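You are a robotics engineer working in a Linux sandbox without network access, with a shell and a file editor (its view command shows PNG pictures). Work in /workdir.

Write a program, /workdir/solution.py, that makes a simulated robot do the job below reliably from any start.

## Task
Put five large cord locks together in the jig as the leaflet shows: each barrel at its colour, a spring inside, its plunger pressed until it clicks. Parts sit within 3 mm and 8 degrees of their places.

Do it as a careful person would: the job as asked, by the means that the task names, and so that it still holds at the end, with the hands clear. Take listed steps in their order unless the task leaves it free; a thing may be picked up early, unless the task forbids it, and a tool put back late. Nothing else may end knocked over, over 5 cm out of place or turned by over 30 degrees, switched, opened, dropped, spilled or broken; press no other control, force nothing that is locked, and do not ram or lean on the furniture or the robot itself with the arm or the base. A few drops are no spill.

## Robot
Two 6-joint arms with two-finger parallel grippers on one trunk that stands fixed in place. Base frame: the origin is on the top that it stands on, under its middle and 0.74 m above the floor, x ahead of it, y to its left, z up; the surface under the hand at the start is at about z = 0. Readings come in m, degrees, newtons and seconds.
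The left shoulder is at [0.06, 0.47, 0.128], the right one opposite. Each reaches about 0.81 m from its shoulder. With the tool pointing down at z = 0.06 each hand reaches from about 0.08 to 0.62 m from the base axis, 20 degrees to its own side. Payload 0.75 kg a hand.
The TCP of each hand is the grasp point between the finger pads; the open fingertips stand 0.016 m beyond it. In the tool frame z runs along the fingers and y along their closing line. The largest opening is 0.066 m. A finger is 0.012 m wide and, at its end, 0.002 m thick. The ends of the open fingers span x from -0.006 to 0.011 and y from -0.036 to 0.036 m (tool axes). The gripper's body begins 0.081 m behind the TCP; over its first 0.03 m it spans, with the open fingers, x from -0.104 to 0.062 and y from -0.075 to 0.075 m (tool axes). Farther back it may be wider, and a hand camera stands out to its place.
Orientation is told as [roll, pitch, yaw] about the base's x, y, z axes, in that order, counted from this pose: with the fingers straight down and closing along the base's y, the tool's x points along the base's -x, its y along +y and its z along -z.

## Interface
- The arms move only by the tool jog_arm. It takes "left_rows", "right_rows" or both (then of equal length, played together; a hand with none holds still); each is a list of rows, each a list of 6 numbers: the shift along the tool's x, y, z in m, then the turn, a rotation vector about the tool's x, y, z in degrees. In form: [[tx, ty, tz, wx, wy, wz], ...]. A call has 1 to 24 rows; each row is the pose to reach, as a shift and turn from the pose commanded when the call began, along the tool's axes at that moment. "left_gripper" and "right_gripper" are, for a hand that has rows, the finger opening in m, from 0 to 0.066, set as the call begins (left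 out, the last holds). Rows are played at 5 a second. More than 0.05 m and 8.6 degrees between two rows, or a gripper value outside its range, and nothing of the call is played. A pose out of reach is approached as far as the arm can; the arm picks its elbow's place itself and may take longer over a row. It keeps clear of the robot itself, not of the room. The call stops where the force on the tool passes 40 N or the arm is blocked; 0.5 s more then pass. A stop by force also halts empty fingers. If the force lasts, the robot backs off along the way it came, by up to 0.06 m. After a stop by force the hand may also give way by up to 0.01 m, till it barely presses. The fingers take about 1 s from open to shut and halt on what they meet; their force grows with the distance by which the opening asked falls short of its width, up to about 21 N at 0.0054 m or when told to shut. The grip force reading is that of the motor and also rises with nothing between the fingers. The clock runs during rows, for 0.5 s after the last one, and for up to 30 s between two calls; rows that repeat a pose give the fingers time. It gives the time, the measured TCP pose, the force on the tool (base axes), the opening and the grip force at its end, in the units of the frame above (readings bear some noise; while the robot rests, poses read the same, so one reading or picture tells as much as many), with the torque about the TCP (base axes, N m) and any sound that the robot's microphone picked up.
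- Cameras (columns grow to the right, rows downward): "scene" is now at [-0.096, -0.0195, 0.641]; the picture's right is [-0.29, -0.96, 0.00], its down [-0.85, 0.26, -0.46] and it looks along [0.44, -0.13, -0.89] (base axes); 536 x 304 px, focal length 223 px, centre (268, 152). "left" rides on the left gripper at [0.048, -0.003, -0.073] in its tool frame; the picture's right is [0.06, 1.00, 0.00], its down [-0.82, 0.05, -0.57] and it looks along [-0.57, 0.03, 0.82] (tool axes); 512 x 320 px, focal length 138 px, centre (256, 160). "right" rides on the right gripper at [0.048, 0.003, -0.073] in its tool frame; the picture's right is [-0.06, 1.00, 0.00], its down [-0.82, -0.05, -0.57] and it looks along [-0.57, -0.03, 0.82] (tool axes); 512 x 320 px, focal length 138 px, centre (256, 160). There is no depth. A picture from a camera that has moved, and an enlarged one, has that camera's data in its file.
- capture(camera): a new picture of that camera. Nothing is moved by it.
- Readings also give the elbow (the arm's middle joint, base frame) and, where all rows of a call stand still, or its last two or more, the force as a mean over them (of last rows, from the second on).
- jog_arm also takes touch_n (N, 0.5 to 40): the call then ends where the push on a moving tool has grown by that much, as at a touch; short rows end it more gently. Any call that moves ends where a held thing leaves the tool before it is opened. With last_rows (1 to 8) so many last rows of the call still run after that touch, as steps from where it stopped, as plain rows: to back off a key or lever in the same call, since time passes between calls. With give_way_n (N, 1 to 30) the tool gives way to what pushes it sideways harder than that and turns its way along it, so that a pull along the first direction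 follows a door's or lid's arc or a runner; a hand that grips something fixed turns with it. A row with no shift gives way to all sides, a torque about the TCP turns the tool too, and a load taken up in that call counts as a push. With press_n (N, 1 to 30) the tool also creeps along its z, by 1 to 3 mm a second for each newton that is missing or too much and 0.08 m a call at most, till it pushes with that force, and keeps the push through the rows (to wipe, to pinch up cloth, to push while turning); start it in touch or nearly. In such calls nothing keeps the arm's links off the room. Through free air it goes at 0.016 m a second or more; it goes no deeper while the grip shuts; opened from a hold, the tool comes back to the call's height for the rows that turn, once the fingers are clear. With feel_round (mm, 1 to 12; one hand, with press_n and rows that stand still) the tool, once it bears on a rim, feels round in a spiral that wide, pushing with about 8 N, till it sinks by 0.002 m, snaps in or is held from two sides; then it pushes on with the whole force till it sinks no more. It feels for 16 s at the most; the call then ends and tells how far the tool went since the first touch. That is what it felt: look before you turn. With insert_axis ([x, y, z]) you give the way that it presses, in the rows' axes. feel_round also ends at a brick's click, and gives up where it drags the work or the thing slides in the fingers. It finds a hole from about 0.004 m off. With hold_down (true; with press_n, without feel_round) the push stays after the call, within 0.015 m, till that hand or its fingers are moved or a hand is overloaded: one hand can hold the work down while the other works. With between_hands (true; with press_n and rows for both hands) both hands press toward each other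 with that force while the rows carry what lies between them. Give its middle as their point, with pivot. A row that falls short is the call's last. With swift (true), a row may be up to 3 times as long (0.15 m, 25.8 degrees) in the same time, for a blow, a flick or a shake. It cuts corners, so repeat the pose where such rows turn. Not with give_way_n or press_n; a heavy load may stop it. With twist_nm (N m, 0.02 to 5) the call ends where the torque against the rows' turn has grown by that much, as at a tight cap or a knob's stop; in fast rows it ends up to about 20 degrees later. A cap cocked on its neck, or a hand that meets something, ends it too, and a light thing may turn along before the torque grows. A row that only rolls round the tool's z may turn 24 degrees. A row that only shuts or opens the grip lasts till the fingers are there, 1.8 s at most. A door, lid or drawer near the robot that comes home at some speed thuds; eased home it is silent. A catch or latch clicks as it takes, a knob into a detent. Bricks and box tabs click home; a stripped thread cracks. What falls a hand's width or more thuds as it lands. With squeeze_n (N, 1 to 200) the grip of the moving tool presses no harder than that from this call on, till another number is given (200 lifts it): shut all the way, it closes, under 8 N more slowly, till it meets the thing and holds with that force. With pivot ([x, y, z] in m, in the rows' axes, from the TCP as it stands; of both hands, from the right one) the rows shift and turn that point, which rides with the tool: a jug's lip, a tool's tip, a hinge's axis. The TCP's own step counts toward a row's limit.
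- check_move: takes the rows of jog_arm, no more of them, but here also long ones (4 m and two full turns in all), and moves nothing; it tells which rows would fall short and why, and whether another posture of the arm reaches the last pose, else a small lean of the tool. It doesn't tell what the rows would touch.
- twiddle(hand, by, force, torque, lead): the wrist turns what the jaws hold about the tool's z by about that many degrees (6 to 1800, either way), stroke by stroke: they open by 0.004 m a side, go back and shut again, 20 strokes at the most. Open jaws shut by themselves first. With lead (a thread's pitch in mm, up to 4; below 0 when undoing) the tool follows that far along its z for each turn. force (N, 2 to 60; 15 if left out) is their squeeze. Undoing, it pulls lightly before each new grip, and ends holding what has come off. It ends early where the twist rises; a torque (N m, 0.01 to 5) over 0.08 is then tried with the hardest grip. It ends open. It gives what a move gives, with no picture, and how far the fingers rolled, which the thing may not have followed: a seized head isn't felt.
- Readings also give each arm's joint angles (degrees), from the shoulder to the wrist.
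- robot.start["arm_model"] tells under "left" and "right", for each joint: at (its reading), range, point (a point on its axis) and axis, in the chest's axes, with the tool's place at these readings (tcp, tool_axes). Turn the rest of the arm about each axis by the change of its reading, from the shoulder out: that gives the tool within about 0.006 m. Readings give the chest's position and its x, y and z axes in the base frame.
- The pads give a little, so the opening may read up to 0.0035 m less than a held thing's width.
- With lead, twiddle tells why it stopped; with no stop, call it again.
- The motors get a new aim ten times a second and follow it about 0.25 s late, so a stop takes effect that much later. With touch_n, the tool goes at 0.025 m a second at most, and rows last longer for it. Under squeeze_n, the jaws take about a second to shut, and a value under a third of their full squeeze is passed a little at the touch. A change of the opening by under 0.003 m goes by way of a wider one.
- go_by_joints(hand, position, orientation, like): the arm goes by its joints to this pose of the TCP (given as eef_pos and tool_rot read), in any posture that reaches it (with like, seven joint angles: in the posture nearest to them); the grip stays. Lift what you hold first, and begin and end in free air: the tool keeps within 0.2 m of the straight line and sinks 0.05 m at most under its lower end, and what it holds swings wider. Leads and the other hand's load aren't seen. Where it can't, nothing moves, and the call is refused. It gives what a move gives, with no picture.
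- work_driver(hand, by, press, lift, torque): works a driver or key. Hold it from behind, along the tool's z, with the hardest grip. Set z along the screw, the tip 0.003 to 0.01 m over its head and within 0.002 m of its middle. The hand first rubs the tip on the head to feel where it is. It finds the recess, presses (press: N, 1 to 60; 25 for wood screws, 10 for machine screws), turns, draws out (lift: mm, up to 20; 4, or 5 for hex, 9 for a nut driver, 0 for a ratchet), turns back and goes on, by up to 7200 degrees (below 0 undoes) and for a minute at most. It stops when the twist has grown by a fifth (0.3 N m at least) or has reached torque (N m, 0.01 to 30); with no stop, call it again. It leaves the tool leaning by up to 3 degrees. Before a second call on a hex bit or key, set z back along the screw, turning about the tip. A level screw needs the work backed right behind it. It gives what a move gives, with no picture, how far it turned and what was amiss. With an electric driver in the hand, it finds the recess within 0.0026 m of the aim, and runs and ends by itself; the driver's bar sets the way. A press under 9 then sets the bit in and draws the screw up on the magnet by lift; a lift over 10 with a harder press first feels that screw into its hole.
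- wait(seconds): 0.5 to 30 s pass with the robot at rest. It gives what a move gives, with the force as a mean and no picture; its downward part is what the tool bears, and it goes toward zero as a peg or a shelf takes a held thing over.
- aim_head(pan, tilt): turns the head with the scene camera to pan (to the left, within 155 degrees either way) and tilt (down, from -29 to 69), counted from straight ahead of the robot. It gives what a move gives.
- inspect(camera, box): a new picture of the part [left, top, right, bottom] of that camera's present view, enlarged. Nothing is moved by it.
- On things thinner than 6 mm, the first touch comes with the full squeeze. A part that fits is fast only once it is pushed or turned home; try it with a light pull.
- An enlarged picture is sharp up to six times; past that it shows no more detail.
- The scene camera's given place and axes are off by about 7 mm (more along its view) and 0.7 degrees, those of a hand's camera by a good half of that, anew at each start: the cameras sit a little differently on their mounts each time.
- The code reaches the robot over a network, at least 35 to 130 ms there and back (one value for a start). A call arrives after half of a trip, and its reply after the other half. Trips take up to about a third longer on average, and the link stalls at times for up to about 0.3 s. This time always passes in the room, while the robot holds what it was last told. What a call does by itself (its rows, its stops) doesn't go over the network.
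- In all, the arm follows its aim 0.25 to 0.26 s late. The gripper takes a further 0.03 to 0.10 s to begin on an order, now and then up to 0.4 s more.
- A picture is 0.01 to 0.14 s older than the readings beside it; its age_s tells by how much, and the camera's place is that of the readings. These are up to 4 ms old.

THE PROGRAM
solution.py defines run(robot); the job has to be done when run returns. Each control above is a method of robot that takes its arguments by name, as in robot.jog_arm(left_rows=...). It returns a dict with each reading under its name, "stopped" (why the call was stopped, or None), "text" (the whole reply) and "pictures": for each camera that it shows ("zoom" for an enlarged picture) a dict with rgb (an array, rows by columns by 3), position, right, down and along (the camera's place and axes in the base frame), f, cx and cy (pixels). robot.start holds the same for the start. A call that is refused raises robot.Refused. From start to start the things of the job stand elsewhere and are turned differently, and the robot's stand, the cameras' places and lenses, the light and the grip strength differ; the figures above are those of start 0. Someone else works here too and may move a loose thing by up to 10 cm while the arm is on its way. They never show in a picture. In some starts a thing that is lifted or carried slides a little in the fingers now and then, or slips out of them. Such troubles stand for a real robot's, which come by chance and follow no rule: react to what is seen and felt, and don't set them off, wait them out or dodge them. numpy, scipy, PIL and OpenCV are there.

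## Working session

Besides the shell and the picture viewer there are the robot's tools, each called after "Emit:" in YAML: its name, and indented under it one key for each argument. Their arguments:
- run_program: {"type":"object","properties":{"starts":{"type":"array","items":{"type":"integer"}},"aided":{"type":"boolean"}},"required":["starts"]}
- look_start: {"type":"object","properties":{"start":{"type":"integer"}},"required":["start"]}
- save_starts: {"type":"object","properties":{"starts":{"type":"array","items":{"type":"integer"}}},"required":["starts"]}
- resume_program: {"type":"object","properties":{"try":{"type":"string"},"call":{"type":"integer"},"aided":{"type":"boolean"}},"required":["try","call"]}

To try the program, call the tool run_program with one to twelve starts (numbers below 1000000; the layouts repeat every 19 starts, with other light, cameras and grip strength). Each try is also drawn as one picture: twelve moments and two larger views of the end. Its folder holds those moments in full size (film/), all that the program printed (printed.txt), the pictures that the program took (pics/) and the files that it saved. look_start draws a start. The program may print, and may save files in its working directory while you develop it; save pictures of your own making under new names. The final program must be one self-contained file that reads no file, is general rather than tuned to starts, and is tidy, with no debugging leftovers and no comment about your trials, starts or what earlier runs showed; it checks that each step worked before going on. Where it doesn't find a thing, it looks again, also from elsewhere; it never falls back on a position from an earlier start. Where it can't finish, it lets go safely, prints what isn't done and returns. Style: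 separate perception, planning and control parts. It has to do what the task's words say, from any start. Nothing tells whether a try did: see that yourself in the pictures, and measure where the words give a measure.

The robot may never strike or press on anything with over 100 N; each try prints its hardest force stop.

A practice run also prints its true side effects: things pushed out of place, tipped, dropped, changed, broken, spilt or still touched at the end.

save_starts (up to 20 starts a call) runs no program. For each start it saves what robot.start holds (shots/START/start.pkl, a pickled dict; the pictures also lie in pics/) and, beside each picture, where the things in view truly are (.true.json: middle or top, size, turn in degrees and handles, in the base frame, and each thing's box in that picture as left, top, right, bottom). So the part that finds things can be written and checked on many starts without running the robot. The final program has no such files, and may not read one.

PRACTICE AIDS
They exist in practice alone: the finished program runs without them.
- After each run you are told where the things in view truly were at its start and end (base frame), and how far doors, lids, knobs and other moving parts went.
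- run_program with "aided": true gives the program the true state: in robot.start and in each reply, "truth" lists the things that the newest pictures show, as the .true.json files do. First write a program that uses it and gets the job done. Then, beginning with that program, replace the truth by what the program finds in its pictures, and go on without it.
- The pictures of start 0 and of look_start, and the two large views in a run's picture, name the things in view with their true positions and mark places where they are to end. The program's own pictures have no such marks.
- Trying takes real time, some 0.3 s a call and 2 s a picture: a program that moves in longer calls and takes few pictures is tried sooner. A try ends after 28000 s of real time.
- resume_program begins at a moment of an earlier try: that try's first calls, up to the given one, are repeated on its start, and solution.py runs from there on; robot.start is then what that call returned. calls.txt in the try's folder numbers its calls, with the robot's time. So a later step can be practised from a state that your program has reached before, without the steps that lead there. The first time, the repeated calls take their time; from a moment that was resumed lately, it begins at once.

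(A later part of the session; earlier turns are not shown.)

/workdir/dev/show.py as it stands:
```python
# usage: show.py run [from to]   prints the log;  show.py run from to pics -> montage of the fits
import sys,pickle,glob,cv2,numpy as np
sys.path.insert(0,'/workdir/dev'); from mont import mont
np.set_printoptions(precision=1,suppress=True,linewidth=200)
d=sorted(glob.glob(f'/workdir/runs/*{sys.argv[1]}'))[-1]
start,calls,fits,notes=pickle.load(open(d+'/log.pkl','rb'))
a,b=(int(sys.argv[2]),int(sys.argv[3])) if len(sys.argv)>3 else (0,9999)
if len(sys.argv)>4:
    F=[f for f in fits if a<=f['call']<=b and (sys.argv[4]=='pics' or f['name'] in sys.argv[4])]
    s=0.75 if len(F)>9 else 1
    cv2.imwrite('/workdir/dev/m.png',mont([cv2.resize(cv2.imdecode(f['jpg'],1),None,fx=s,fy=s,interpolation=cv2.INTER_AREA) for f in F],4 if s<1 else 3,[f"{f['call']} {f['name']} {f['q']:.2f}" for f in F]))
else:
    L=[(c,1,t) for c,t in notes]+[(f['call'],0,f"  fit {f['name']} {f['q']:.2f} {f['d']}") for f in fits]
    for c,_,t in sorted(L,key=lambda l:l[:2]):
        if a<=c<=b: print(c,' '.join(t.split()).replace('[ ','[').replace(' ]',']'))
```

```bash
cd /workdir; ls; python3 dev/sum.py 028 | cut -c1-260 | head -120
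```

```text
dev
pics
runs
shots
solution.py
src
start0
028_start119 622 minq fing:0.97@26 base:0.62@46 nest:0.63@39 jig:0.58@274 barr:0.27@95 spri:0.36@373 plun:0.2@498
    [('snap', 5)] [] Fmax 16
    143 WIGGLE 0.003 [ -0.3 2.1 -10.5] F [ 3.2 -5. 1.2]
    150 green barrel left cost 3.2 lean 10
    178 WIGGLE 0.003 [-0.4 -0.7 -0.1] F [-1.1 0.9 14.3]
    179 WIGGLE 0.005 [ 0. -0.5 -0.1] F [-1.8 3.2 12. ]
    180 WIGGLE 0.004 [ 0.1 -0. -0. ] F [ 0.2 0.6 13.4]
    195 WIGGLE 0.003 [-0.1 -0.2 -0.1] F [ 0.6 0.4 13.7]
    196 WIGGLE 0.005 [ 0. 0.1 -0.3] F [ 0.3 0.6 12.7]
    197 WIGGLE 0.004 [-0. 0. -0.] F [-0.4 -0.4 14.1]
    211 WIGGLE 0.003 [ 0.2 -0.4 0.1] F [ 2.2 -1.7 14.4]
    212 WIGGLE 0.005 [ 0.2 -0.1 -0. ] F [ 2.9 -2.8 12. ]
    213 WIGGLE 0.004 [ 0. 0. -0.] F [ 2.1 -2.6 12.4]
    223 WIGGLE 0.003 [ 0. -0.5 0. ] F [-0.9 1. 15.6]
    224 WIGGLE 0.005 [ 0. -0.9 -0.3] F [ 0.2 0.3 13.9]
    225 WIGGLE 0.004 [-0.1 -0. -0.2] F [-0.1 2.4 15.6]
    227 Again: the green barrel doesn't enter its place.
    278 WIGGLE 0.003 [ 0.2 1.2 -11.4] F [ 3.6 -5.3 1.3]
    622 All five locks are put together.
028_start120 641 minq fing:0.93@26 base:0.56@39 nest:0.67@65 jig:0.58@419 barr:0.25@102 spri:0.31@324 plun:0.19@566
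    [('snap', 5)] [] Fmax 19
    88 WIGGLE 0.003 [ -0.2 -0.6 -11.7] F [-0.3 1.9 1.5]
    641 All five locks are put together.
028_start121 543 minq fing:0.92@43 base:0.52@51 nest:0.65@56 jig:0.62@539 barr:0.3@153 spri:0.38@296 plun:0.19@514
    [('snap', 5)] [] Fmax 17
    369 red plunger left cost 4.7 lean 30
    403 yellow plunger right cost 4.2 lean 0 relay
    543 All five locks are put together.
028_start122 530 minq fing:0.97@26 base:0.75@29 nest:0.79@40 jig:0.67@289 barr:0.33@92 spri:0.38@238 plun:0.21@498
    [('snap', 5)] [] Fmax 18
    80 WIGGLE 0.003 [-0.2 -0.7 -9.3] F [-1.4 -2.1 -1.3]
    530 All five locks are put together.
028_start123 588 minq fing:0.95@26 base:0.64@47 nest:0.55@52 jig:0.59@434 barr:0.28@179 spri:0.38@356 plun:0.21@450
    [('snap', 5)] [] Fmax 16
    383 red plunger right cost 4.0 lean 0 relay
    588 All five locks are put together.
028_start124 542 minq fing:0.97@26 base:0.73@46 nest:0.65@65 jig:0.66@142 barr:0.31@213 spri:0.33@336 plun:0.22@507
    [('snap', 5)] [] Fmax 19
    207 WIGGLE 0.003 [-0.7 1.5 -9.1] F [ 1.6 -2.1 0.6]
    542 All five locks are put together.
028_start125 519 minq fing:0.95@43 base:0.6@46 nest:0.72@64 jig:0.67@325 barr:0.3@122 spri:0.37@334 plun:0.17@363
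    [('snap', 5)] [] Fmax 16
    140 WIGGLE 0.003 [ -0. 0.6 -10.1] F [ 2.5 -4. 0.7]
    148 green barrel left cost 3.2 lean 10
    201 WIGGLE 0.003 [ 0.3 -1.7 -1.1] F [ 2.1 -4.8 12.4]
    202 WIGGLE 0.005 [ 0. 0.8 -9.7] F [ 5.4 -9.1 4.4]
    358 red plunger right cost 3.7 lean 30
    519 All five locks are put together.
028_start126 573 minq fing:0.93@45 base:0.55@48 nest:0.72@58 jig:0.69@346 barr:0.3@130 spri:0.02@357 plun:0.21@402
    [('snap', 5)] [] Fmax 18
    121 WIGGLE 0.003 [-0.2 1.2 -5.9] F [ 2.8 -3.6 1.6]
    124 WIGGLE 0.003 [-0.1 1.1 -2.5] F [ 0.5 -0.3 8.3]
    357 Again: the spring for the white lock isn't where it was.
    573 All five locks are put together.
028_start137 529 minq fing:0.96@26 base:0.68@38 nest:0.7@55 jig:0.67@515 barr:0.32@171 spri:0.35@317 plun:0.18@465
    [('snap', 5)] [] Fmax 17
    529 All five locks are put together.
028_start140 666 minq fing:0.93@43 base:0.53@51 nest:0.68@56 jig:0.56@252 barr:0.03@95 spri:0.36@392 plun:0.19@623
    [('snap', 5)] [] Fmax 17
    95 Again: the red barrel isn't where it was.
    461 red plunger left cost 4.3 lean 30
    492 yellow plunger right cost 4.2 lean 0 relay
    666 All five locks are put together.
028_start142 644 minq fing:0.95@44 base:0.64@52 nest:0.7@67 jig:0.68@306 barr:0.31@218 spri:0.36@402 plun:0.19@500
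    [('snap', 5)] [] Fmax 18
    72 Again: stopped in row 10 (left hand): the held thing left the tool; the commanded po
    431 red plunger right cost 4.0 lean 0 relay
    644 All five locks are put together.
028_start143 642 minq fing:0.97@43 base:0.72@46 nest:0.68@51 jig:0.63@617 barr:0.07@242 spri:0.34@336 plun:0.18@462
    [('snap', 5)] [] Fmax 17
    242 Again: the white barrel isn't where it was.
    642 All five locks are put together.
```

```bash
cd /workdir; cat src/70_job.py
```

```text
# ----------------------------------------------------------------------------------
# Planning: the steps of the job and their checks
# ----------------------------------------------------------------------------------

HARDEST_PUSH = 25.0
MOST_TRIES = 10
HEAD_VIEWS = ((0, 60), (20, 55), (-20, 55), (0, 68))
# The hands' first looks: yaw, lean and roll, and how far off and how tilted things may then seem.
HAND_VIEWS = ((0, 0, 0), (-50, -15, 0), (50, 0, 15), (-100, -20, -10), (100, 12, 0), (0, -25, -15))
DOUBTS = ((0.04, 5), (0.025, 3), (0.014, 2))


class Job:
    def __init__(self, robot):
        self.robot = Link(robot)
        self.arms = [Arm(self.robot, side) for side in ("left", "right")]
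        self.bench = Bench(self.robot, self.arms)
        self.planner = Planner(self.arms, self.bench)
        self.out, self.upset = list(self.arms), True

    # Getting about

    def rise(self, arm):
        arm.lift(aloft(arm.tool, arm.outline()))

    def travel(self, arm, target, **options):
        """Bring a hand over a pose, with the other hand out of the way."""
        self.park(but=arm)
        self.out, above = [arm], aloft(target, arm.outline())
        arm.prepare(target)
        arm.land(above, **options)
        arm.learn(above, 1.0)

    def park(self, but=None):
        for arm in [arm for arm in self.out if arm is not but]:
            x, y = arm.chain.shoulder[:2]
            arm.move(flat(x + 0.15, y, 0.25) @ DOWN)
            arm.anchor()
            self.out.remove(arm)

    # Looking round

    def survey(self):
        self.park()
        for angles in HEAD_VIEWS:
            try:
                return self.bench.survey(self.bench.scene(*angles))
            except Trouble as trouble:
                print(f"Looking again: {trouble}.")
        raise Trouble("the jig and its plate can't be found")

    def seek(self, thing):
        """Look for a part from above with each hand and to both sides; failing that, in the jig next."""
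        thing.pose = None
        for arm, lean in itertools.product(self.arms, (20, -5)):
            aside = 0.15 * np.sign(arm.chain.shoulder[1])
            tool = pose(self.bench.jig.pose[:3, 3] + (0.03, aside, 0.25)) @ DOWN @ swung(lean)
            if thing.pose is None and self.planner.posture_cost(arm, tool) < 4:
                self.travel(arm, tool, opening=WIDEST)
                self.bench.seek(self.bench.overview(arm))
        for pan in (35, -35):
            if thing.pose is None:
                self.park()
                self.bench.seek(self.bench.scene(pan, 55))
        if thing.pose is None:
            self.bench.record(thing, True)
            raise Trouble(f"the {thing} isn't in sight")

    def calibrate(self, arm):
        """Look at the base and the plate from several sides."""
        bench, seen = self.bench, 0
        for index, angles in enumerate(HAND_VIEWS):
            with self.attempt():
                self.recover()
                for thing in [bench.plate] * (seen > 1 and index != 4) + [bench.jig]:
                    tool = self.planner.viewpoint(arm, thing, *angles)
                    if tool is not None:
                        self.travel(arm, tool)
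                        if seen == 0:
                            bench.see_fingers(arm)
                        bench.see_block(arm, thing, *DOUBTS[min(seen, 2)])
                        bench.calibration.vet()
                        bench.refresh()
                        seen += 1
                        break
        if seen < 2:
            raise Trouble(f"the {arm.side} hand can't get a good look at the jig")

    # Handling a part

    def reach_for(self, thing):
        """Choose a grip and bring that hand over the part; choose anew if it is turned otherwise."""
        for _ in range(3):
            self.bench.refresh()
            plan = self.planner.plan(thing)
            thing.pose = plan.start
            thing.misses.append((plan.arm, plan.start @ plan.grip))
            if thing.shape is PLATE and plan.spot is None:
                self.view_pins(plan.arm, plan.grip)
            self.travel(plan.arm, thing.pose @ plan.grip, opening=opening_for(thing.shape, plan.grip))
            self.bench.see_loose(plan.arm, thing, afresh=True)
            turns = [(norm(difference(plan.start, T)[3:]), T) for T in twins(thing.shape, thing.pose)]
            angle, twin = min(turns, key=cost_of)
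            if angle < 20 * DEG and stands(twin) == stands(plan.start):
                thing.pose = twin
                return plan
        raise Trouble(f"it isn't clear how the {thing} is turned")

    def grasp(self, arm, thing, grip):
        """Come to rest just over a part, measure it once more, go down and shut the fingers."""
        shape = thing.shape
        way = thing.pose[:3, 2] if shape is PLATE else UP
        top = (carry(thing.pose, shape.corners) @ way).max()
        depth = top - (carry(thing.pose @ grip, TIPS) @ way).min()
        hover = pose(way * (depth + 6 * MM))
        for _ in range(3):
            arm.settle(hover @ thing.pose @ grip, TIPS, 1.0 * MM, tries=5)
            if not thing.in_jig:
                self.bench.see_loose(arm, thing, afresh=False)
            if arm.miss(hover @ thing.pose @ grip, TIPS) < 1.5 * MM:
                break
        else:
            raise Trouble(f"the hand doesn't come to rest over the {thing}")
        arm.sink(thing.pose @ grip, way)
        if arm.excess(thing.pose @ grip) > 0.6 * depth:
            raise Trouble(f"the fingers don't come down round the {thing}")
        arm.held = inverse(arm.tool) @ thing.pose
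        arm.grip(0.0)
        if not arm.holds(shape):
            arm.grip(opening_for(shape, grip))
            raise Trouble(f"the fingers missed the {thing}")
        arm.origin = levelled(thing.pose) if stands(thing.pose) else None
        arm.load, thing.pose = thing, None

    def take_up(self, arm):
        self.bench.record(arm.load, False)
        arm.load.renew()
        arm.load.misses.clear()
        self.rise(arm)
        self.bench.see_load(arm)

    def let_go(self, arm):
        """Open the fingers and lift the hand; gives where the part was left."""
        arm.ease()
        place, opening = arm.tool @ arm.held, opening_for(arm.load.shape, inverse(arm.held))
        for _ in range(3):
            arm.grip(opening)
            if arm.width > opening - 4 * MM:
                break
            arm.glide(raised(arm.tool, 6 * MM))
        arm.load = None
        self.rise(arm)
        return place

    def set_down(self, arm, spot):
        thing = arm.load
        self.travel(arm, spot @ inverse(arm.held))
        with contextlib.suppress(Trouble):
            self.bench.see_load(arm)
        arm.settle(raised(spot, 8 * MM) @ inverse(arm.held), TIPS, 2 * MM, tries=3)
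        arm.sink(raised(spot, -2 * MM) @ inverse(arm.held))
        thing.pose = settled(self.let_go(arm))

    def unload(self, arm):
        """Lift a hand clear. What it holds stays in the jig if it is in, or else goes on a free spot.

        A small part that has slipped out over its place is looked for there first.
        """
        arm.note(self.robot.wait(seconds=1))
        thing = arm.load
        lost = thing and arm.width < span_of(thing.shape, inverse(arm.held)) / 2
        if lost and thing.shape is not PLATE:
            off = (arm.tool @ arm.held)[:2, 3] - carry(self.bench.jig.pose, thing.seat)[:2]
            self.bench.record(thing, norm(off) < 0.025)
        if lost or thing and thing.in_jig:
            self.let_go(arm)
        else:
            self.rise(arm)
        if arm.load:
            self.set_down(arm, self.planner.resting_place(arm))

    # Putting a part into the jig

    def over_seat(self, arm, height, aside=0.0):
        """The tool's pose that has the held part's foot over its place, so many millimetres high."""
        x, y, _ = arm.load.seat
        return self.bench.jig.pose @ pose((x, y + aside, height * MM)) @ inverse(arm.held)

    def view_pins(self, arm, grip):
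        """Measure the base from where the hand will hold the plate, which then hides it."""
        tool = aloft(self.planner.seat_of(self.bench.plate) @ grip)
        poses = [tool @ pose((shift, 0, 0)) for shift in (0.045, 0.02)]
        self.travel(arm, next((T for T in poses if self.planner.posture_cost(arm, T) < 4), tool),
                    opening=WIDEST)
        self.bench.jig.renew()
        self.bench.see_block(arm, self.bench.jig, 12 * MM, 0.7)

    def approach(self, arm):
        """Carry a part over its place, and find the jig from there."""
        thing, bench = arm.load, self.bench
        mouth = HANDLING[thing.shape].mouth
        if thing.shape is PLATE:
            sides = [aloft(self.over_seat(arm, mouth, aside), arm.outline()) for aside in (-0.05, 0.05)]
            self.travel(arm, min(sides, key=lambda T: self.planner.posture_cost(arm, T)))
            bench.see_load(arm)
            bench.confirm_jig(arm)
        self.travel(arm, self.over_seat(arm, mouth))
        bench.see_load(arm)
        if thing.shape is not PLATE:
            bench.jig.renew()
            bench.see_block(arm, bench.jig, 12 * MM, 0.7, bench.surroundings(thing))

    def align(self, arm):
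        """Bring the part's foot to rest just over the mouth of its place; false if it stays off."""
        thing, bench = arm.load, self.bench
        way, foot = HANDLING[thing.shape], oblong(*thing.shape.size[:2] * 0.45, 0)
        run = (way.clear - way.mouth) * MM
        arm.land(self.over_seat(arm, way.mouth + 10), run)
        arm.learn(self.over_seat(arm, way.mouth + 10), 1.0)
        for _ in range(4):
            hover = self.over_seat(arm, way.mouth + 4)
            arm.settle(hover, carry(arm.held, foot), 0.8 * way.within * MM, run)
            bench.see_load(arm)
            if thing.shape is not PLATE:
                bench.see_block(arm, bench.jig, 4 * MM, 0.7, bench.surroundings(thing))
            miss = arm.miss(self.over_seat(arm, way.mouth + 4), carry(arm.held, foot))
            if miss < way.within * MM:
                break
        return miss < 2.5 * way.within * MM

    def lower(self, arm, height):
        """Lower the part's foot to this height, wiggling it if it sticks; false if it stays above."""
        target = self.over_seat(arm, height)
        arm.sink(target)
        for radius in (3 * MM, 5 * MM, 4 * MM):
            if arm.excess(target) > 3.5 * MM:
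                if arm.force[2] < arm.FIRM:
                    arm.push(target)
                arm.wiggle(radius)
        return arm.excess(target) < 3.5 * MM

    def enter(self, arm):
        """Bring the part's foot into its place; if it lands on an edge, aim again."""
        thing = arm.load
        for _ in range(4):
            if self.align(arm) and self.lower(arm, entered(arm)):
                return self.bench.record(thing, True)
            self.rise(arm)
            self.bench.see_load(arm)
        raise Trouble(f"the {thing} doesn't enter its place")

    def press(self, arm):
        """Push a plunger down in small steps until it has clicked, or the push is as hard as may be."""
        target = self.over_seat(arm, HANDLING[PLUNGER].home)
        arm.sink(raised(target, 2 * MM))
        for _ in range(12):
            clicked = arm.load.clicked
            arm.push(target)
            if clicked or arm.force[2] > HARDEST_PUSH or arm.excess(target) < -12 * MM:
                break

    def bring_home(self, arm):
        """Push a part that has entered its place down to its seat, and let go of it."""
        shape = arm.load.shape
        if shape is PLUNGER:
            self.press(arm)
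        elif shape is not SPRING:
            self.lower(arm, HANDLING[shape].home)
            if arm.force[2] < arm.FIRM / 2:
                arm.push(self.over_seat(arm, HANDLING[shape].home))
        self.let_go(arm)

    def insert(self, arm):
        self.approach(arm)
        self.enter(arm)
        self.bring_home(arm)

    def fetch(self, thing):
        """Take a part from the table into the jig, or to a spot from where that is easier."""
        if thing.shape is not PLATE and (thing.pose is None or thing.tries % 3 == 0):
            self.seek(thing)
        plan = self.reach_for(thing)
        if thing.shape is PLATE and self.bench.plate_on_pins():
            return self.bench.record(thing, True)
        self.grasp(plan.arm, thing, plan.grip)
        self.take_up(plan.arm)
        if plan.spot is None:
            self.insert(plan.arm)
            self.check(plan.arm, thing)
        else:
            self.set_down(plan.arm, plan.spot)

    # Checking a part in the jig, and putting it right

    def check(self, arm, thing):
        """Look whether a part sits as it should; the hand is over its place."""
        if thing.shape is SPRING:
            self.travel(arm, self.planner.overhead(arm, carry(self.bench.jig.pose, thing.seat)))
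            thing.flaw = self.bench.see_spring(arm, thing)
        else:
            proud = self.bench.see_seated(arm, thing) > 4.5 * MM
            thing.flaw = proud or (thing.shape is PLUNGER and not thing.clicked)
        if not thing.flaw:
            thing.done, thing.pose = True, None

    def mend(self, thing):
        """Look at a part in the jig again, and put it right if it isn't."""
        handled = self.bench.mate(thing, BARREL) if thing.shape is SPRING else thing
        _, arm, _, grip, _ = min(self.planner.puts(handled), key=cost_of)
        self.travel(arm, self.planner.seat_of(handled) @ grip, opening=opening_for(handled.shape, grip))
        self.check(arm, thing)
        if thing.done:
            return
        if handled is not thing:
            self.travel(arm, self.planner.seat_of(handled) @ grip)
            self.bench.see_seated(arm, handled)
        self.grasp(arm, handled, grip)
        if thing.shape is SPRING:
            self.take_up(arm)
            self.tip(arm, thing.flaw)
            self.insert(arm)
        elif thing.tries % 3 == 0 and self.comes_out(arm):
            self.take_up(arm)
            self.set_down(arm, self.planner.resting_place(arm))
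            if thing.shape is PLUNGER:
                self.bench.mate(thing, SPRING).done = False
        else:
            self.bring_home(arm)

    def comes_out(self, arm):
        """Whether the held part may be taken out: not the plate, nor a plunger that clicks as it rises."""
        if arm.load.shape is PLATE or arm.load.clicked:
            return False
        arm.glide(raised(arm.tool, 5 * MM), arm.LIFTING)
        return not arm.load.clicked

    def tip(self, arm, lean):
        """Tip a barrel against the way that its spring leans, so that this slides into its well."""
        tipped = pose(rotation=turn((0, -lean * 65 * DEG, 0))) @ inverse(arm.held)
        places = turned(flat(0.3, arm.chain.shoulder[1] / 3, 0.18), range(0, 360, 30))
        place = min(places, key=lambda T: sum(self.planner.posture_cost(arm, T @ tool)
                                              for tool in (tipped, inverse(arm.held))))
        for tool in (inverse(arm.held), tipped, inverse(arm.held)):
            arm.move(place @ tool)

    # The whole job

    @contextlib.contextmanager
    def attempt(self):
        try:
            yield
        except (Trouble, ValueError, cv2.error) as trouble:
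            print(f"Again: {trouble}.")
            self.upset = True

    def recover(self):
        """After a step that didn't work: empty the hands and look the table over."""
        if self.upset:
            for arm in self.out:
                self.unload(arm)
            self.survey()
            self.upset = False

    def next_part(self):
        """The first part in the leaflet's order that is still to do and has all that goes under it."""
        for index, part in enumerate(self.bench.parts):
            under = [p for p in self.bench.parts[:index] if p.colour in (None, part.colour)]
            if not part.done and part.tries < MOST_TRIES and all(p.done for p in under):
                return part
        return None

    def assemble(self):
        self.recover()
        for arm in self.arms:
            self.calibrate(arm)
        for thing in iter(self.next_part, None):
            thing.tries += 1
            with self.attempt():
                self.recover()
                if thing.in_jig:
                    self.mend(thing)
                else:
                    self.fetch(thing)

    def finish(self):
        """Let go of what is held, clear the hands away and tell what isn't done."""
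        for _ in range(3):
            with self.attempt():
                for arm in self.out:
                    self.unload(arm)
                self.park()
        undone = [str(part) for part in self.bench.parts if not part.done]
        if len(self.bench.parts) == 1:
            undone.append("the five locks")
        print("Not done: " + ", ".join(undone) + "." if undone else "All five locks are put together.")


def run(robot):
    job = Job(robot)
    try:
        job.assemble()
    except Trouble as trouble:
        print(f"Stopped: {trouble}.")
    finally:
        job.finish()
```

```bash
cd /workdir; python3 dev/show.py 028_start142 64 100 | cut -c1-230; ls runs | tail -15
```

```text
64 fit nest plate 0.75 [-0. 0.4 0. -0.1 0. 0.2]
65 land l [1.1 -1.4 0.9] [0.2 -0. 0.3] q [76. 10. 116. 0. 56. 138.]
66 land l [0. -0.5 -0.7] [-0. -0.1 0.2] q [76. 11. 116. 0. 55. 138.]
67 fit nest plate 0.70 [0.2 -0.2 -0.1 -0.3 -0. 0.]
68 glide l [0.1 0.4 0.5] [0.1 0.1 -0.2] F [1.8 -1.2 3.7] w 60.0
69 glide l [0.1 -0.4 -0.6] [-0. 0. -0.1] F [0.2 -0.8 3.6] w 60.0
70 glide l [-0. 0.7 0.3] [-0. 0.1 0.] F [0.8 -1.2 4.2] w 60.0
72 PRINT Again: stopped in row 10 (left hand): the held thing left the tool; the commanded pose is now the measured one.
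75 glide l [-0.5 2.4 3.1] [0. -0. 0.1] F [0.3 0.4 -4.8] w 60.2
92 PLAN nest plate left cost 0.0 lean 0 at [140.5 125.8]
93 land l [-1.7 -0.1 -1.2] [-0.1 0.4 0.1] q [54. 12. 100. 0. 71. -35.]
94 fit jig 0.79 [0. 0.2 -0. 0.5 0.1 -0.1]
96 land l [-0.2 -0.1 -0.9] [0.2 -0.2 0.] q [76. 3. 111. 0. 68. 141.]
97 fit nest plate 0.77 [0.3 0. 0.2 0.1 0.1 0.2]
98 land l [-0.3 0.5 -0.6] [-0.3 -0. 0.1] q [76. 10. 117. 1. 55. 140.]
99 fit nest plate 0.70 [-0. -0.3 -0.2 -0.4 -0. -0.]
100 glide l [1. 0.3 0.3] [-0. -0. 0.] F [0.3 -1.5 3.9] w 60.0
027_start116
027_start117
027_start118
028_start119
028_start120
028_start121
028_start122
028_start123
028_start124
028_start125
028_start126
028_start137
028_start140
028_start142
028_start143
```

```bash
cd /workdir; python3 dev/show.py 028_start119 160 280 | cut -c1-200
```

```text
160 fit barrel 0.70 [-0.8 -1. 0.1 0.3 0.4 0.]
160 held [2.2 -0.1 19.4] [10.2 0.1]
162 land l [-1. 0.6 -5.3] [-0.3 -0.6 -0.1] q [54. 24. 77. 5. 72. 142.]
163 fit barrel 0.55 [0.4 0.5 -0.8 -0.4 -0.6 -1.4]
163 held [2.3 -0.6 20.3] [9.6 -0.3]
164 fit jig 0.81 [-0.7 0.6 0.5 -0. -0. 0.1]
165 land l [0.3 -0.9 2.] [0.2 0.3 0.2] q [54. 26. 82. 5. 64. 143.]
166 land l [-0.3 -0. -0.7] [-0.1 -0.1 0.] q [54. 27. 83. 5. 63. 143.]
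167 fit barrel 0.57 [0.7 0.3 0.1 0.7 -1.2 -0.1]
167 held [2.8 -0.7 20.2] [8.4 0.4]
168 fit jig 0.72 [-0.4 -0.1 0. -0.2 0.1 0.]
169 land l [0.5 0.2 0.] [0.1 -0.1 -0.2] q [54. 28. 81. 4. 65. 144.]
170 fit barrel 0.55 [-0.7 -0.1 -0.2 -0.3 1.2 -2.1]
170 held [2.3 -0.7 20.4] [9.6 0.2]
171 fit jig 0.73 [0.1 0.1 0.1 0.1 -0. 0.]
172 land l [-0.4 -0.1 0.3] [0. 0. 0.1] q [54. 27. 83. 5. 63. 145.]
173 fit barrel 0.54 [0.2 0.1 -0. 0.2 -0.3 -1.]
173 held [2.4 -0.8 20.4] [9.3 0.3]
174 fit jig 0.74 [0.1 0.1 -0.1 0.1 -0.2 0.]
175 glide l [1. 0.5 0.3] [0. -0. -0.] F [0.3 -1.5 3.2] w 18.7
176 glide l [0.3 -0.3 2.6] [-0. 0.1 0.2] F [-1.3 1.3 8.3] w 18.7
177 glide l [1. -0.2 3.] [-0.1 0.3 0.2] F [-2.8 3.9 10.] w 18.7
178 WIGGLE 0.003 [-0.4 -0.7 -0.1] F [-1.1 0.9 14.3]
179 WIGGLE 0.005 [0. -0.5 -0.1] F [-1.8 3.2 12.]
180 WIGGLE 0.004 [0.1 -0. -0.] F [0.2 0.6 13.4]
181 glide l [-1.5 1.5 -1.9] [-0.6 -0.8 0.3] F [0.8 -1.5 -4.] w 18.7
182 fit barrel 0.55 [-1.2 -0.4 -0.1 -0.7 2. 1.5]
182 held [1.8 -0.7 20.4] [11.4 -0.3]
183 land l [-0.8 0.5 -0.2] [0. -0.1 0.1] q [54. 25. 85. 6. 61. 144.]
184 land l [0.5 0.5 -1.5] [-0. -0. -0.1] q [53. 26. 85. 6. 60. 144.]
185 land l [-0.6 0.1 -1.] [-0.2 -0.3 -0.1] q [53. 26. 85. 6. 61. 144.]
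186 land l [-0.3 -0.1 -0.3] [-0.1 0.1 -0.1] q [53. 26. 85. 6. 60. 144.]
187 fit barrel 0.53 [0.3 -0.1 0.3 -0.1 -0.5 -0.1]
187 held [2. -0.6 20.1] [10.9 -0.4]
188 fit jig 0.65 [-0.2 -0.4 0.3 1. 0.2 -0.4]
189 land l [0.5 -0.4 1.4] [0.1 0.2 -0.] q [54. 25. 86. 4. 60. 145.]
190 land l [0.2 -0. 0.6] [-0.1 0. -0.] q [54. 26. 85. 4. 60. 145.]
191 fit barrel 0.53 [-0.1 0. -0.3 0.2 0.1 0.1]
191 held [1.9 -0.6 20.4] [11.1 -0.2]
192 fit jig 0.63 [-0.3 0.2 0. 0. 0.1 -0.]
193 glide l [0. 0.1 0.1] [-0.2 -0. -0.] F [0.6 0.4 4.1] w 18.7
194 glide l [1.2 -0.6 5.] [0.2 0.3 -0.] F [-0.8 1.2 12.4] w 18.7
195 WIGGLE 0.003 [-0.1 -0.2 -0.1] F [0.6 0.4 13.7]
196 WIGGLE 0.005 [0. 0.1 -0.3] F [0.3 0.6 12.7]
197 WIGGLE 0.004 [-0. 0. -0.] F [-0.4 -0.4 14.1]
198 glide l [-1.1 1.4 -1.1] [-0.6 -0.7 0.1] F [1.2 -1.1 -4.2] w 18.7
199 fit barrel 0.56 [0. 0.1 0. 0.1 -0.3 0.6]
199 held [1.9 -0.7 20.3] [10.7 -0.1]
200 land l [0.6 -0.3 1.] [-0.3 0. -0.2] q [54. 26. 84. 5. 62. 144.]
201 land l [-0.3 0.4 -1.2] [0.2 -0.1 0.1] q [54. 26. 85. 4. 61. 144.]
202 fit barrel 0.52 [0.3 0.1 0.3 0.3 -0.3 -1.6]
202 held [2.1 -0.7 20.1] [10.4 0.2]
203 fit jig 0.67 [0.2 0.4 -0.2 0.1 -0.1 -0.1]
204 land l [0.5 0.3 -0.5] [0.2 -0. 0.2] q [54. 26. 85. 4. 61. 145.]
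205 land l [-0.7 -0.1 -0.1] [0.1 0.2 -0.1] q [54. 26. 85. 4. 61. 146.]
206 fit barrel 0.53 [-0.1 0. -0. -0. 0.1 -1.3]
206 held [2. -0.8 20.1] [10.5 0.2]
207 fit jig 0.65 [0. -0.3 -0.2 0.1 -0. 0.2]
208 glide l [0.5 0. 0.2] [0.1 -0. -0.1] F [0.8 -0.6 3.2] w 18.7
209 glide l [0.6 -0. 2.4] [-0. 0.1 0.1] F [0.6 -0.4 9.4] w 18.7
210 glide l [1. -0.3 3.] [-0. 0.2 0.9] F [0.2 0. 11.9] w 18.7
211 WIGGLE 0.003 [0.2 -0.4 0.1] F [2.2 -1.7 14.4]
212 WIGGLE 0.005 [0.2 -0.1 -0.] F [2.9 -2.8 12.]
213 WIGGLE 0.004 [0. 0. -0.] F [2.1 -2.6 12.4]
214 glide l [-2. 1.4 -0.6] [-0.7 -0.8 0.1] F [0.6 -1.1 -5.2] w 18.7
215 fit barrel 0.56 [-0.3 -0.1 -0.1 -0.3 0.5 0.4]
215 held [1.9 -0.8 20.2] [11. -0.1]
216 land l [-0.7 0.1 -0.4] [0. -0. 0.2] q [54. 25. 85. 4. 61. 147.]
217 land l [0.4 0.3 -0.1] [0. 0.1 -0.2] q [54. 25. 86. 4. 60. 147.]
218 fit barrel 0.52 [0.1 0. 0.1 0.2 -0.2 -0.2]
218 held [2. -0.8 20.1] [10.8 0.1]
219 fit jig 0.66 [0. 0.2 0.3 0. -0.1 -0.]
220 glide l [-0.1 0.4 0.9] [0. -0.1 -0.1] F [0.9 -0.9 3.5] w 18.7
221 glide l [0.7 -0.2 1.9] [0.1 0.2 0.1] F [-2.1 2.5 7.4] w 18.7
222 glide l [0.6 -1.2 5.1] [0.1 0.4 -0.] F [-1.1 2.3 15.6] w 18.7
223 WIGGLE 0.003 [0. -0.5 0.] F [-0.9 1. 15.6]
224 WIGGLE 0.005 [0. -0.9 -0.3] F [0.2 0.3 13.9]
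225 WIGGLE 0.004 [-0.1 -0. -0.2] F [-0.1 2.4 15.6]
226 glide l [-0.6 1.5 -0.9] [-0.4 -0.8 0.4] F [1.9 -1.7 -5.] w 18.7
227 fit barrel 0.54 [-1.8 -0.3 0.8 -0.6 3.6 0.8]
227 held [1.3 -0.7 19.2] [14.4 -0.3]
227 PRINT Again: the green barrel doesn't enter its place.
229 glide l [-1.2 1.4 1.] [-0.3 -0.4 0.] F [1.6 -1.5 -3.1] w 18.7
231 land l [-0.7 0.5 -3.9] [-0.5 0.3 -0.1] q [71. 36. 59. 9. 97. 46.]
232 fit barrel 0.54 [-0.1 -0.1 -0.5 -0.2 0. 0.3]
232 held [1.1 -0.7 19.7] [14.4 -0.4]
233 land l [-0.1 -0.1 0.5] [-0.1 -0.3 0.] q [71. 39. 68. 9. 83. 43.]
234 glide l [-0.2 0.7 -0.1] [0. -0. -0.] F [-0.4 -0.7 2.4] w 18.7
235 glide l [0. -0.4 1.1] [-0. -0. -0.] F [0.3 -1.6 6.1] w 18.7
236 glide l [0.1 -0. 1.1] [0.1 0.1 -0.1] F [2. -4.3 8.7] w 18.7
237 glide l [-0. -0.1 1.1] [0.1 0. -0.] F [1.1 -4. 11.3] w 18.7
238 glide l [0. -0.1 1.] [0.1 -0.1 -0.] F [1.9 -3.5 14.1] w 18.7
239 glide l [0.1 -0. -0.] [0. 0. -0.1] F [0. -0.2 6.8] w 18.7
241 glide l [-1.1 2. -1.2] [-0.5 0.9 0.1] F [1. -0.8 -4.7] w 32.8
257 PLAN green barrel left cost 0.0 lean 0 at [181. 1.]
258 land l [-1.5 1. -4.8] [-0.7 0.2 0.1] q [76. 28. 74. -2. 79. 62.]
259 fit barrel 0.74 [-0.6 -0. -1.3 0. -0.1 -5.]
259 fit barrel 0.29 [5.8 0.4 -6.5 -0.7 0.6 -0.]
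260 land l [-0.1 -0.7 1.8] [0.2 -0.2 -0.1] q [76. 31. 80. -2. 70. 58.]
261 fit barrel 0.71 [0.3 -0.1 0.4 -0.1 -0.1 -1.]
262 glide l [0.4 -0. 0.6] [-0.2 0.1 0.1] F [0.4 -0.7 3.3] w 32.8
263 glide l [-0.2 0.8 -1.] [-0. -0. -0.] F [0.7 -1.1 3.1] w 32.8
264 glide l [0. -0.2 -1.] [-0. -0. -0.] F [0.5 -2. 4.1] w 32.8
266 glide l [-0.6 1.9 -1.2] [-0.8 0.6 0.3] F [0.4 -1.1 -4.7] w 18.7
267 fit barrel 0.68 [-0. 0. 0.1 0.4 0.4 -0.7]
267 held [2.9 -0. 18.7] [-0.5 -0.2]
268 land l [-1.4 0. -3.6] [0.2 0.6 0.1] q [56. 32. 65. -1. 85. -31.]
269 fit barrel 0.68 [-0.3 0. 0.4 0.1 0.2 0.3]
269 held [3.2 -0. 18.4] [-0.6 -0.3]
270 fit jig 0.62 [0.2 -0.3 0. 0.4 0.5 -0.2]
271 land l [-0.9 0.5 0.4] [-0.2 -0.3 0.] q [57. 33. 71. -1. 76. -31.]
272 land l [0.3 0.2 -0.9] [0. 0.1 -0.] q [57. 34. 72. -2. 76. -31.]
273 fit barrel 0.67 [0. -0. 0.3 -0.1 -0.6 -0.2]
273 held [3.3 -0. 18.] [-0. -0.2]
274 fit jig 0.58 [-0.2 0.4 1.7 -0. -0.1 0.2]
275 glide l [0.2 -0.1 0.8] [0.1 0.1 0.2] F [0.3 -1.9 2.9] w 18.7
276 glide l [0.6 -0.6 3.9] [-0.1 -0.2 -0.] F [-0.1 0.5 8.7] w 18.7
277 glide l [0.5 -0.5 2.7] [-0. -0.4 0.1] F [0.9 -1.9 6.] w 18.7
278 WIGGLE 0.003 [0.2 1.2 -11.4] F [3.6 -5.3 1.3]
279 glide l [0.9 0.5 2.9] [0.2 0. -0.1] F [2.5 -4.8 7.] w 18.7
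280 glide l [0.1 -0. 0.] [0.1 -0.1 0.1] F [-5.9 7.2 3.8] w 18.7
```

```bash
cd /workdir; cat src/00_head.py src/10_geo.py src/20_edges.py
```

```text
"""Put five cord locks together in the jig, in the leaflet's order.

The file has four parts: geometry (poses and the shapes of the parts), perception
(finding and measuring things in pictures), control (the soft arms) and planning
(grasps, the steps of the job and their checks). Lengths are in metres.
"""
import contextlib
import copy
import itertools
from typing import NamedTuple

import cv2
import numpy as np
from scipy.spatial import KDTree
from scipy.spatial.transform import Rotation

MM = 0.001
DEG = np.pi / 180
COLOURS = ("red", "yellow", "green", "blue", "white")


class Trouble(Exception):
    """A step did not work."""


# ----------------------------------------------------------------------------------
# Geometry: poses
# ----------------------------------------------------------------------------------

def pose(position=(0, 0, 0), rotation=None):
    T = np.eye(4)
    T[:3, 3] = position
    if rotation is not None:
        T[:3, :3] = rotation
    return T


def turn(vector):
    return cv2.Rodrigues(np.asarray(vector, float))[0]


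def turn_vector(R):
    sine = np.array([R[2, 1] - R[1, 2], R[0, 2] - R[2, 0], R[1, 0] - R[0, 1]]) / 2
    cosine, size = (np.trace(R) - 1) / 2, np.sqrt(sine @ sine)
    if cosine < -0.9:
        return Rotation.from_matrix(R).as_rotvec()
    return sine * np.arctan2(size, cosine) / max(size, 1e-12)


def flat(x, y, z=0.0, yaw=0.0):
    """The pose of something upright."""
    return pose((x, y, z), turn((0, 0, yaw)))


def inverse(T):
    return pose(-T[:3, :3].T @ T[:3, 3], T[:3, :3].T)


def carry(T, points):
    return np.asarray(points) @ T[:3, :3].T + T[:3, 3]


def nudge(step):
    """The pose made of a shift and a rotation vector."""
    return pose(step[:3], turn(step[3:]))


def difference(A, B):
    """Shift and rotation vector that lead from A to B, in A's axes."""
    D = inverse(A) @ B
    return np.concatenate([D[:3, 3], turn_vector(D[:3, :3])])


def alike(A, B, slack):
    return (abs(difference(A, B)) < slack).all()


def yaw_of(T):
    return np.arctan2(T[1, 0], T[0, 0])


def tilt_of(T):
    return np.arccos(np.clip(T[2, 2], -1, 1))


def wrap(angle, period=2 * np.pi):
    return (angle + period / 2) % period - period / 2


def norm(v):
    return np.linalg.norm(v, axis=-1)


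def unit(v):
    return v / np.maximum(norm(v)[..., None], 1e-12)


def between(A, B, share):
    return A @ nudge(share * difference(A, B))


def raised(T, height):
    return pose((0, 0, height)) @ T


def levelled(T, z=0.0):
    return flat(T[0, 3], T[1, 3], z, yaw_of(T))


def stands(T):
    """Whether something with this pose is upright on the table."""
    return tilt_of(T) < 8 * DEG and T[2, 3] < 8 * MM


def settled(T):
    return levelled(T) if stands(T) else T


def turned(T, angles, about=(0, 0, 0)):
    """The pose turned by each of these degrees about the vertical through one of its points."""
    pivot = carry(T, about)
    return [flat(*pivot, angle * DEG) @ pose(-pivot) @ T for angle in angles]


def fan(widest, step):
    """Angles to both sides at about this step, the middle one first."""
    return np.array(sorted(np.linspace(-widest, widest, 2 * int(np.ceil(widest / step)) + 1), key=abs))


def spread(shift, angle):
    """Six uncertainties, from millimetres and degrees."""
    return np.concatenate([np.broadcast_to(shift, 3) * MM, np.broadcast_to(angle, 3) * DEG])


def in_axes(T, slack):
    """The same uncertainties along and about the axes of a pose."""
    return (slack.reshape(2, 3) @ T[:3, :3] ** 2).ravel()


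# ----------------------------------------------------------------------------------
# Geometry: shapes, as points along their edges (drawn in millimetres)
# ----------------------------------------------------------------------------------

def oval(a, b, z, power=2.0, x=0.0, y=0.0, corners=32):
    t = (np.arange(corners) + 0.5) * 2 * np.pi / corners
    c, s = np.cos(t), np.sin(t)
    r = (abs(c) ** power + abs(s) ** power) ** (-1 / power)
    return np.c_[x + a * r * c, y + b * r * s, np.full(corners, z)]


def oblong(a, b, z, x=0.0, y=0.0):
    return np.array([(x + a, y - b, z), (x + a, y + b, z), (x - a, y + b, z), (x - a, y - b, z)])


def through(a, b, z, power=2.0, x=0.0, y=0.0, clear=True):
    """A test whether sight lines pass through a level oval, or else past it."""
    def test(points, eye):
        share = (z - points[:, 2:]) / (eye[2] - points[:, 2:])
        crossing = (points + share * (eye - points))[:, :2]
        inside = (abs((crossing - (x, y)) / (a, b)) ** power).sum(1) < 1
        return (inside == clear) | (share[:, 0] <= 0) | (share[:, 0] >= 1)
    return test


class Edges:
    """Points along straight pieces, each with the normals of the two faces that meet there."""

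    def __init__(self, starts, ends, faces, sharp, spacing, test=None):
        counts = np.maximum(np.round(norm(ends - starts) / spacing), 1).astype(int)
        piece = np.repeat(np.arange(len(starts)), counts)
        share = np.concatenate([(np.arange(n) + 0.5) / n for n in counts])[:, None]
        self.points = starts[piece] + share * (ends - starts)[piece]
        self.tangents = unit(ends - starts)[piece]
        self.faces, self.sharp, self.test = faces[piece], sharp[piece], test

    def seen(self, eye):
        facing = (self.faces * (eye - self.points)[:, None]).sum(2) > 0
        shown = (facing[:, 0] != facing[:, 1]) | (facing[:, 0] & self.sharp)
        return shown & self.test(self.points, eye) if self.test else shown


def skin(loops, spacing, test=None, soft=(), hidden=()):
    """The edges of a surface over level loops: upward for a body, downward for a hole.

    Soft loops show only as an outline, hidden ones not at all.
    """
    loops = np.array(loops, float)
    ahead = np.roll(loops, -1, 1)
    along, middle = ahead - loops, (ahead + loops) / 2
    bands = unit(np.cross(along[:-1] + along[1:], middle[1:] - middle[:-1]))
    rise = np.sign(np.diff(loops[:, 0, 2]))
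    caps = [np.broadcast_to((0, 0, s), bands[:1].shape) for s in (-rise[0], rise[-1])]
    capped = np.concatenate([caps[0], bands, caps[1]])
    pieces = []
    for i in set(range(len(loops))) - set(hidden):
        sharp = np.full(len(loops[i]), i not in soft)
        pieces.append((loops[i], ahead[i], np.stack([capped[i], capped[i + 1]], 1), sharp))
    for i, band in enumerate(bands):
        faces = np.stack([np.roll(band, 1, 0), band], 1)
        if abs(loops[i + 1, 0, 2] - loops[i, 0, 2]) > spacing:
            pieces.append((loops[i], loops[i + 1], faces, faces.prod(1).sum(1) < 0.5))
    return Edges(*map(np.concatenate, zip(*pieces)), spacing, test)


def marks(corners, spacing, normal=(0, 0, 1), test=None):
    """A line drawn on a face."""
    corners = np.array(corners, float)
    n = len(corners) - 1
    faces = np.broadcast_to(np.array(normal, float), (n, 2, 3))
    return Edges(corners[:-1], corners[1:], faces, np.ones(n, bool), spacing, test)


class Shape:
    """The edges of a thing, and the corners of the convex lumps with which it hides others."""

    def __init__(self, name, groups, lumps, power=2.0):
        self.name, self.groups = name, groups
        self.points = np.concatenate([g.points for g in groups]) * MM
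        self.tangents = np.concatenate([g.tangents for g in groups])
        self.lumps = [np.concatenate(lump) * MM for lump in lumps]
        self.corners = np.concatenate(self.lumps)
        self.size = np.ptp(self.corners, axis=0)
        self.middle = self.size * (0, 0, 0.5)
        self.baffles = []
        for low, high in ((lump.min(0), lump.max(0)) for lump in self.lumps):
            half, middle = (high - low)[:2] / 2 - 0.2 * MM, (high + low)[:2] / 2
            self.baffles += [through(*half, z, power, *middle, clear=False)
                             for z in np.linspace(low[2], high[2], 4)[1:]]

    def seen(self, eye):
        return np.concatenate([g.seen(eye / MM) for g in self.groups])


class Assembly:
    """Shapes that stand together, each at its offset, and hide one another."""

    def __init__(self, members, only=None):
        self.name, self.members = "jig", members
        self.points = np.concatenate([shape.points + offset for shape, offset in members])
        self.tangents = np.concatenate([shape.tangents for shape, _ in members])
        self.lumps = [lump + offset for shape, offset in members for lump in shape.lumps]
        self.corners = np.concatenate(self.lumps)
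        self.owners = np.repeat(range(len(members)), [len(shape.points) for shape, _ in members])
        self.wanted = True if only is None else np.isin(self.owners, only)

    def seen(self, eye):
        seen = np.concatenate([shape.seen(eye - offset) for shape, offset in self.members])
        seen &= self.wanted
        for index, (shape, offset) in enumerate(self.members):
            for passes in shape.baffles:
                others = seen & (self.owners != index)
                seen[others] = passes(self.points[others] - offset, eye - offset)
        return seen
```

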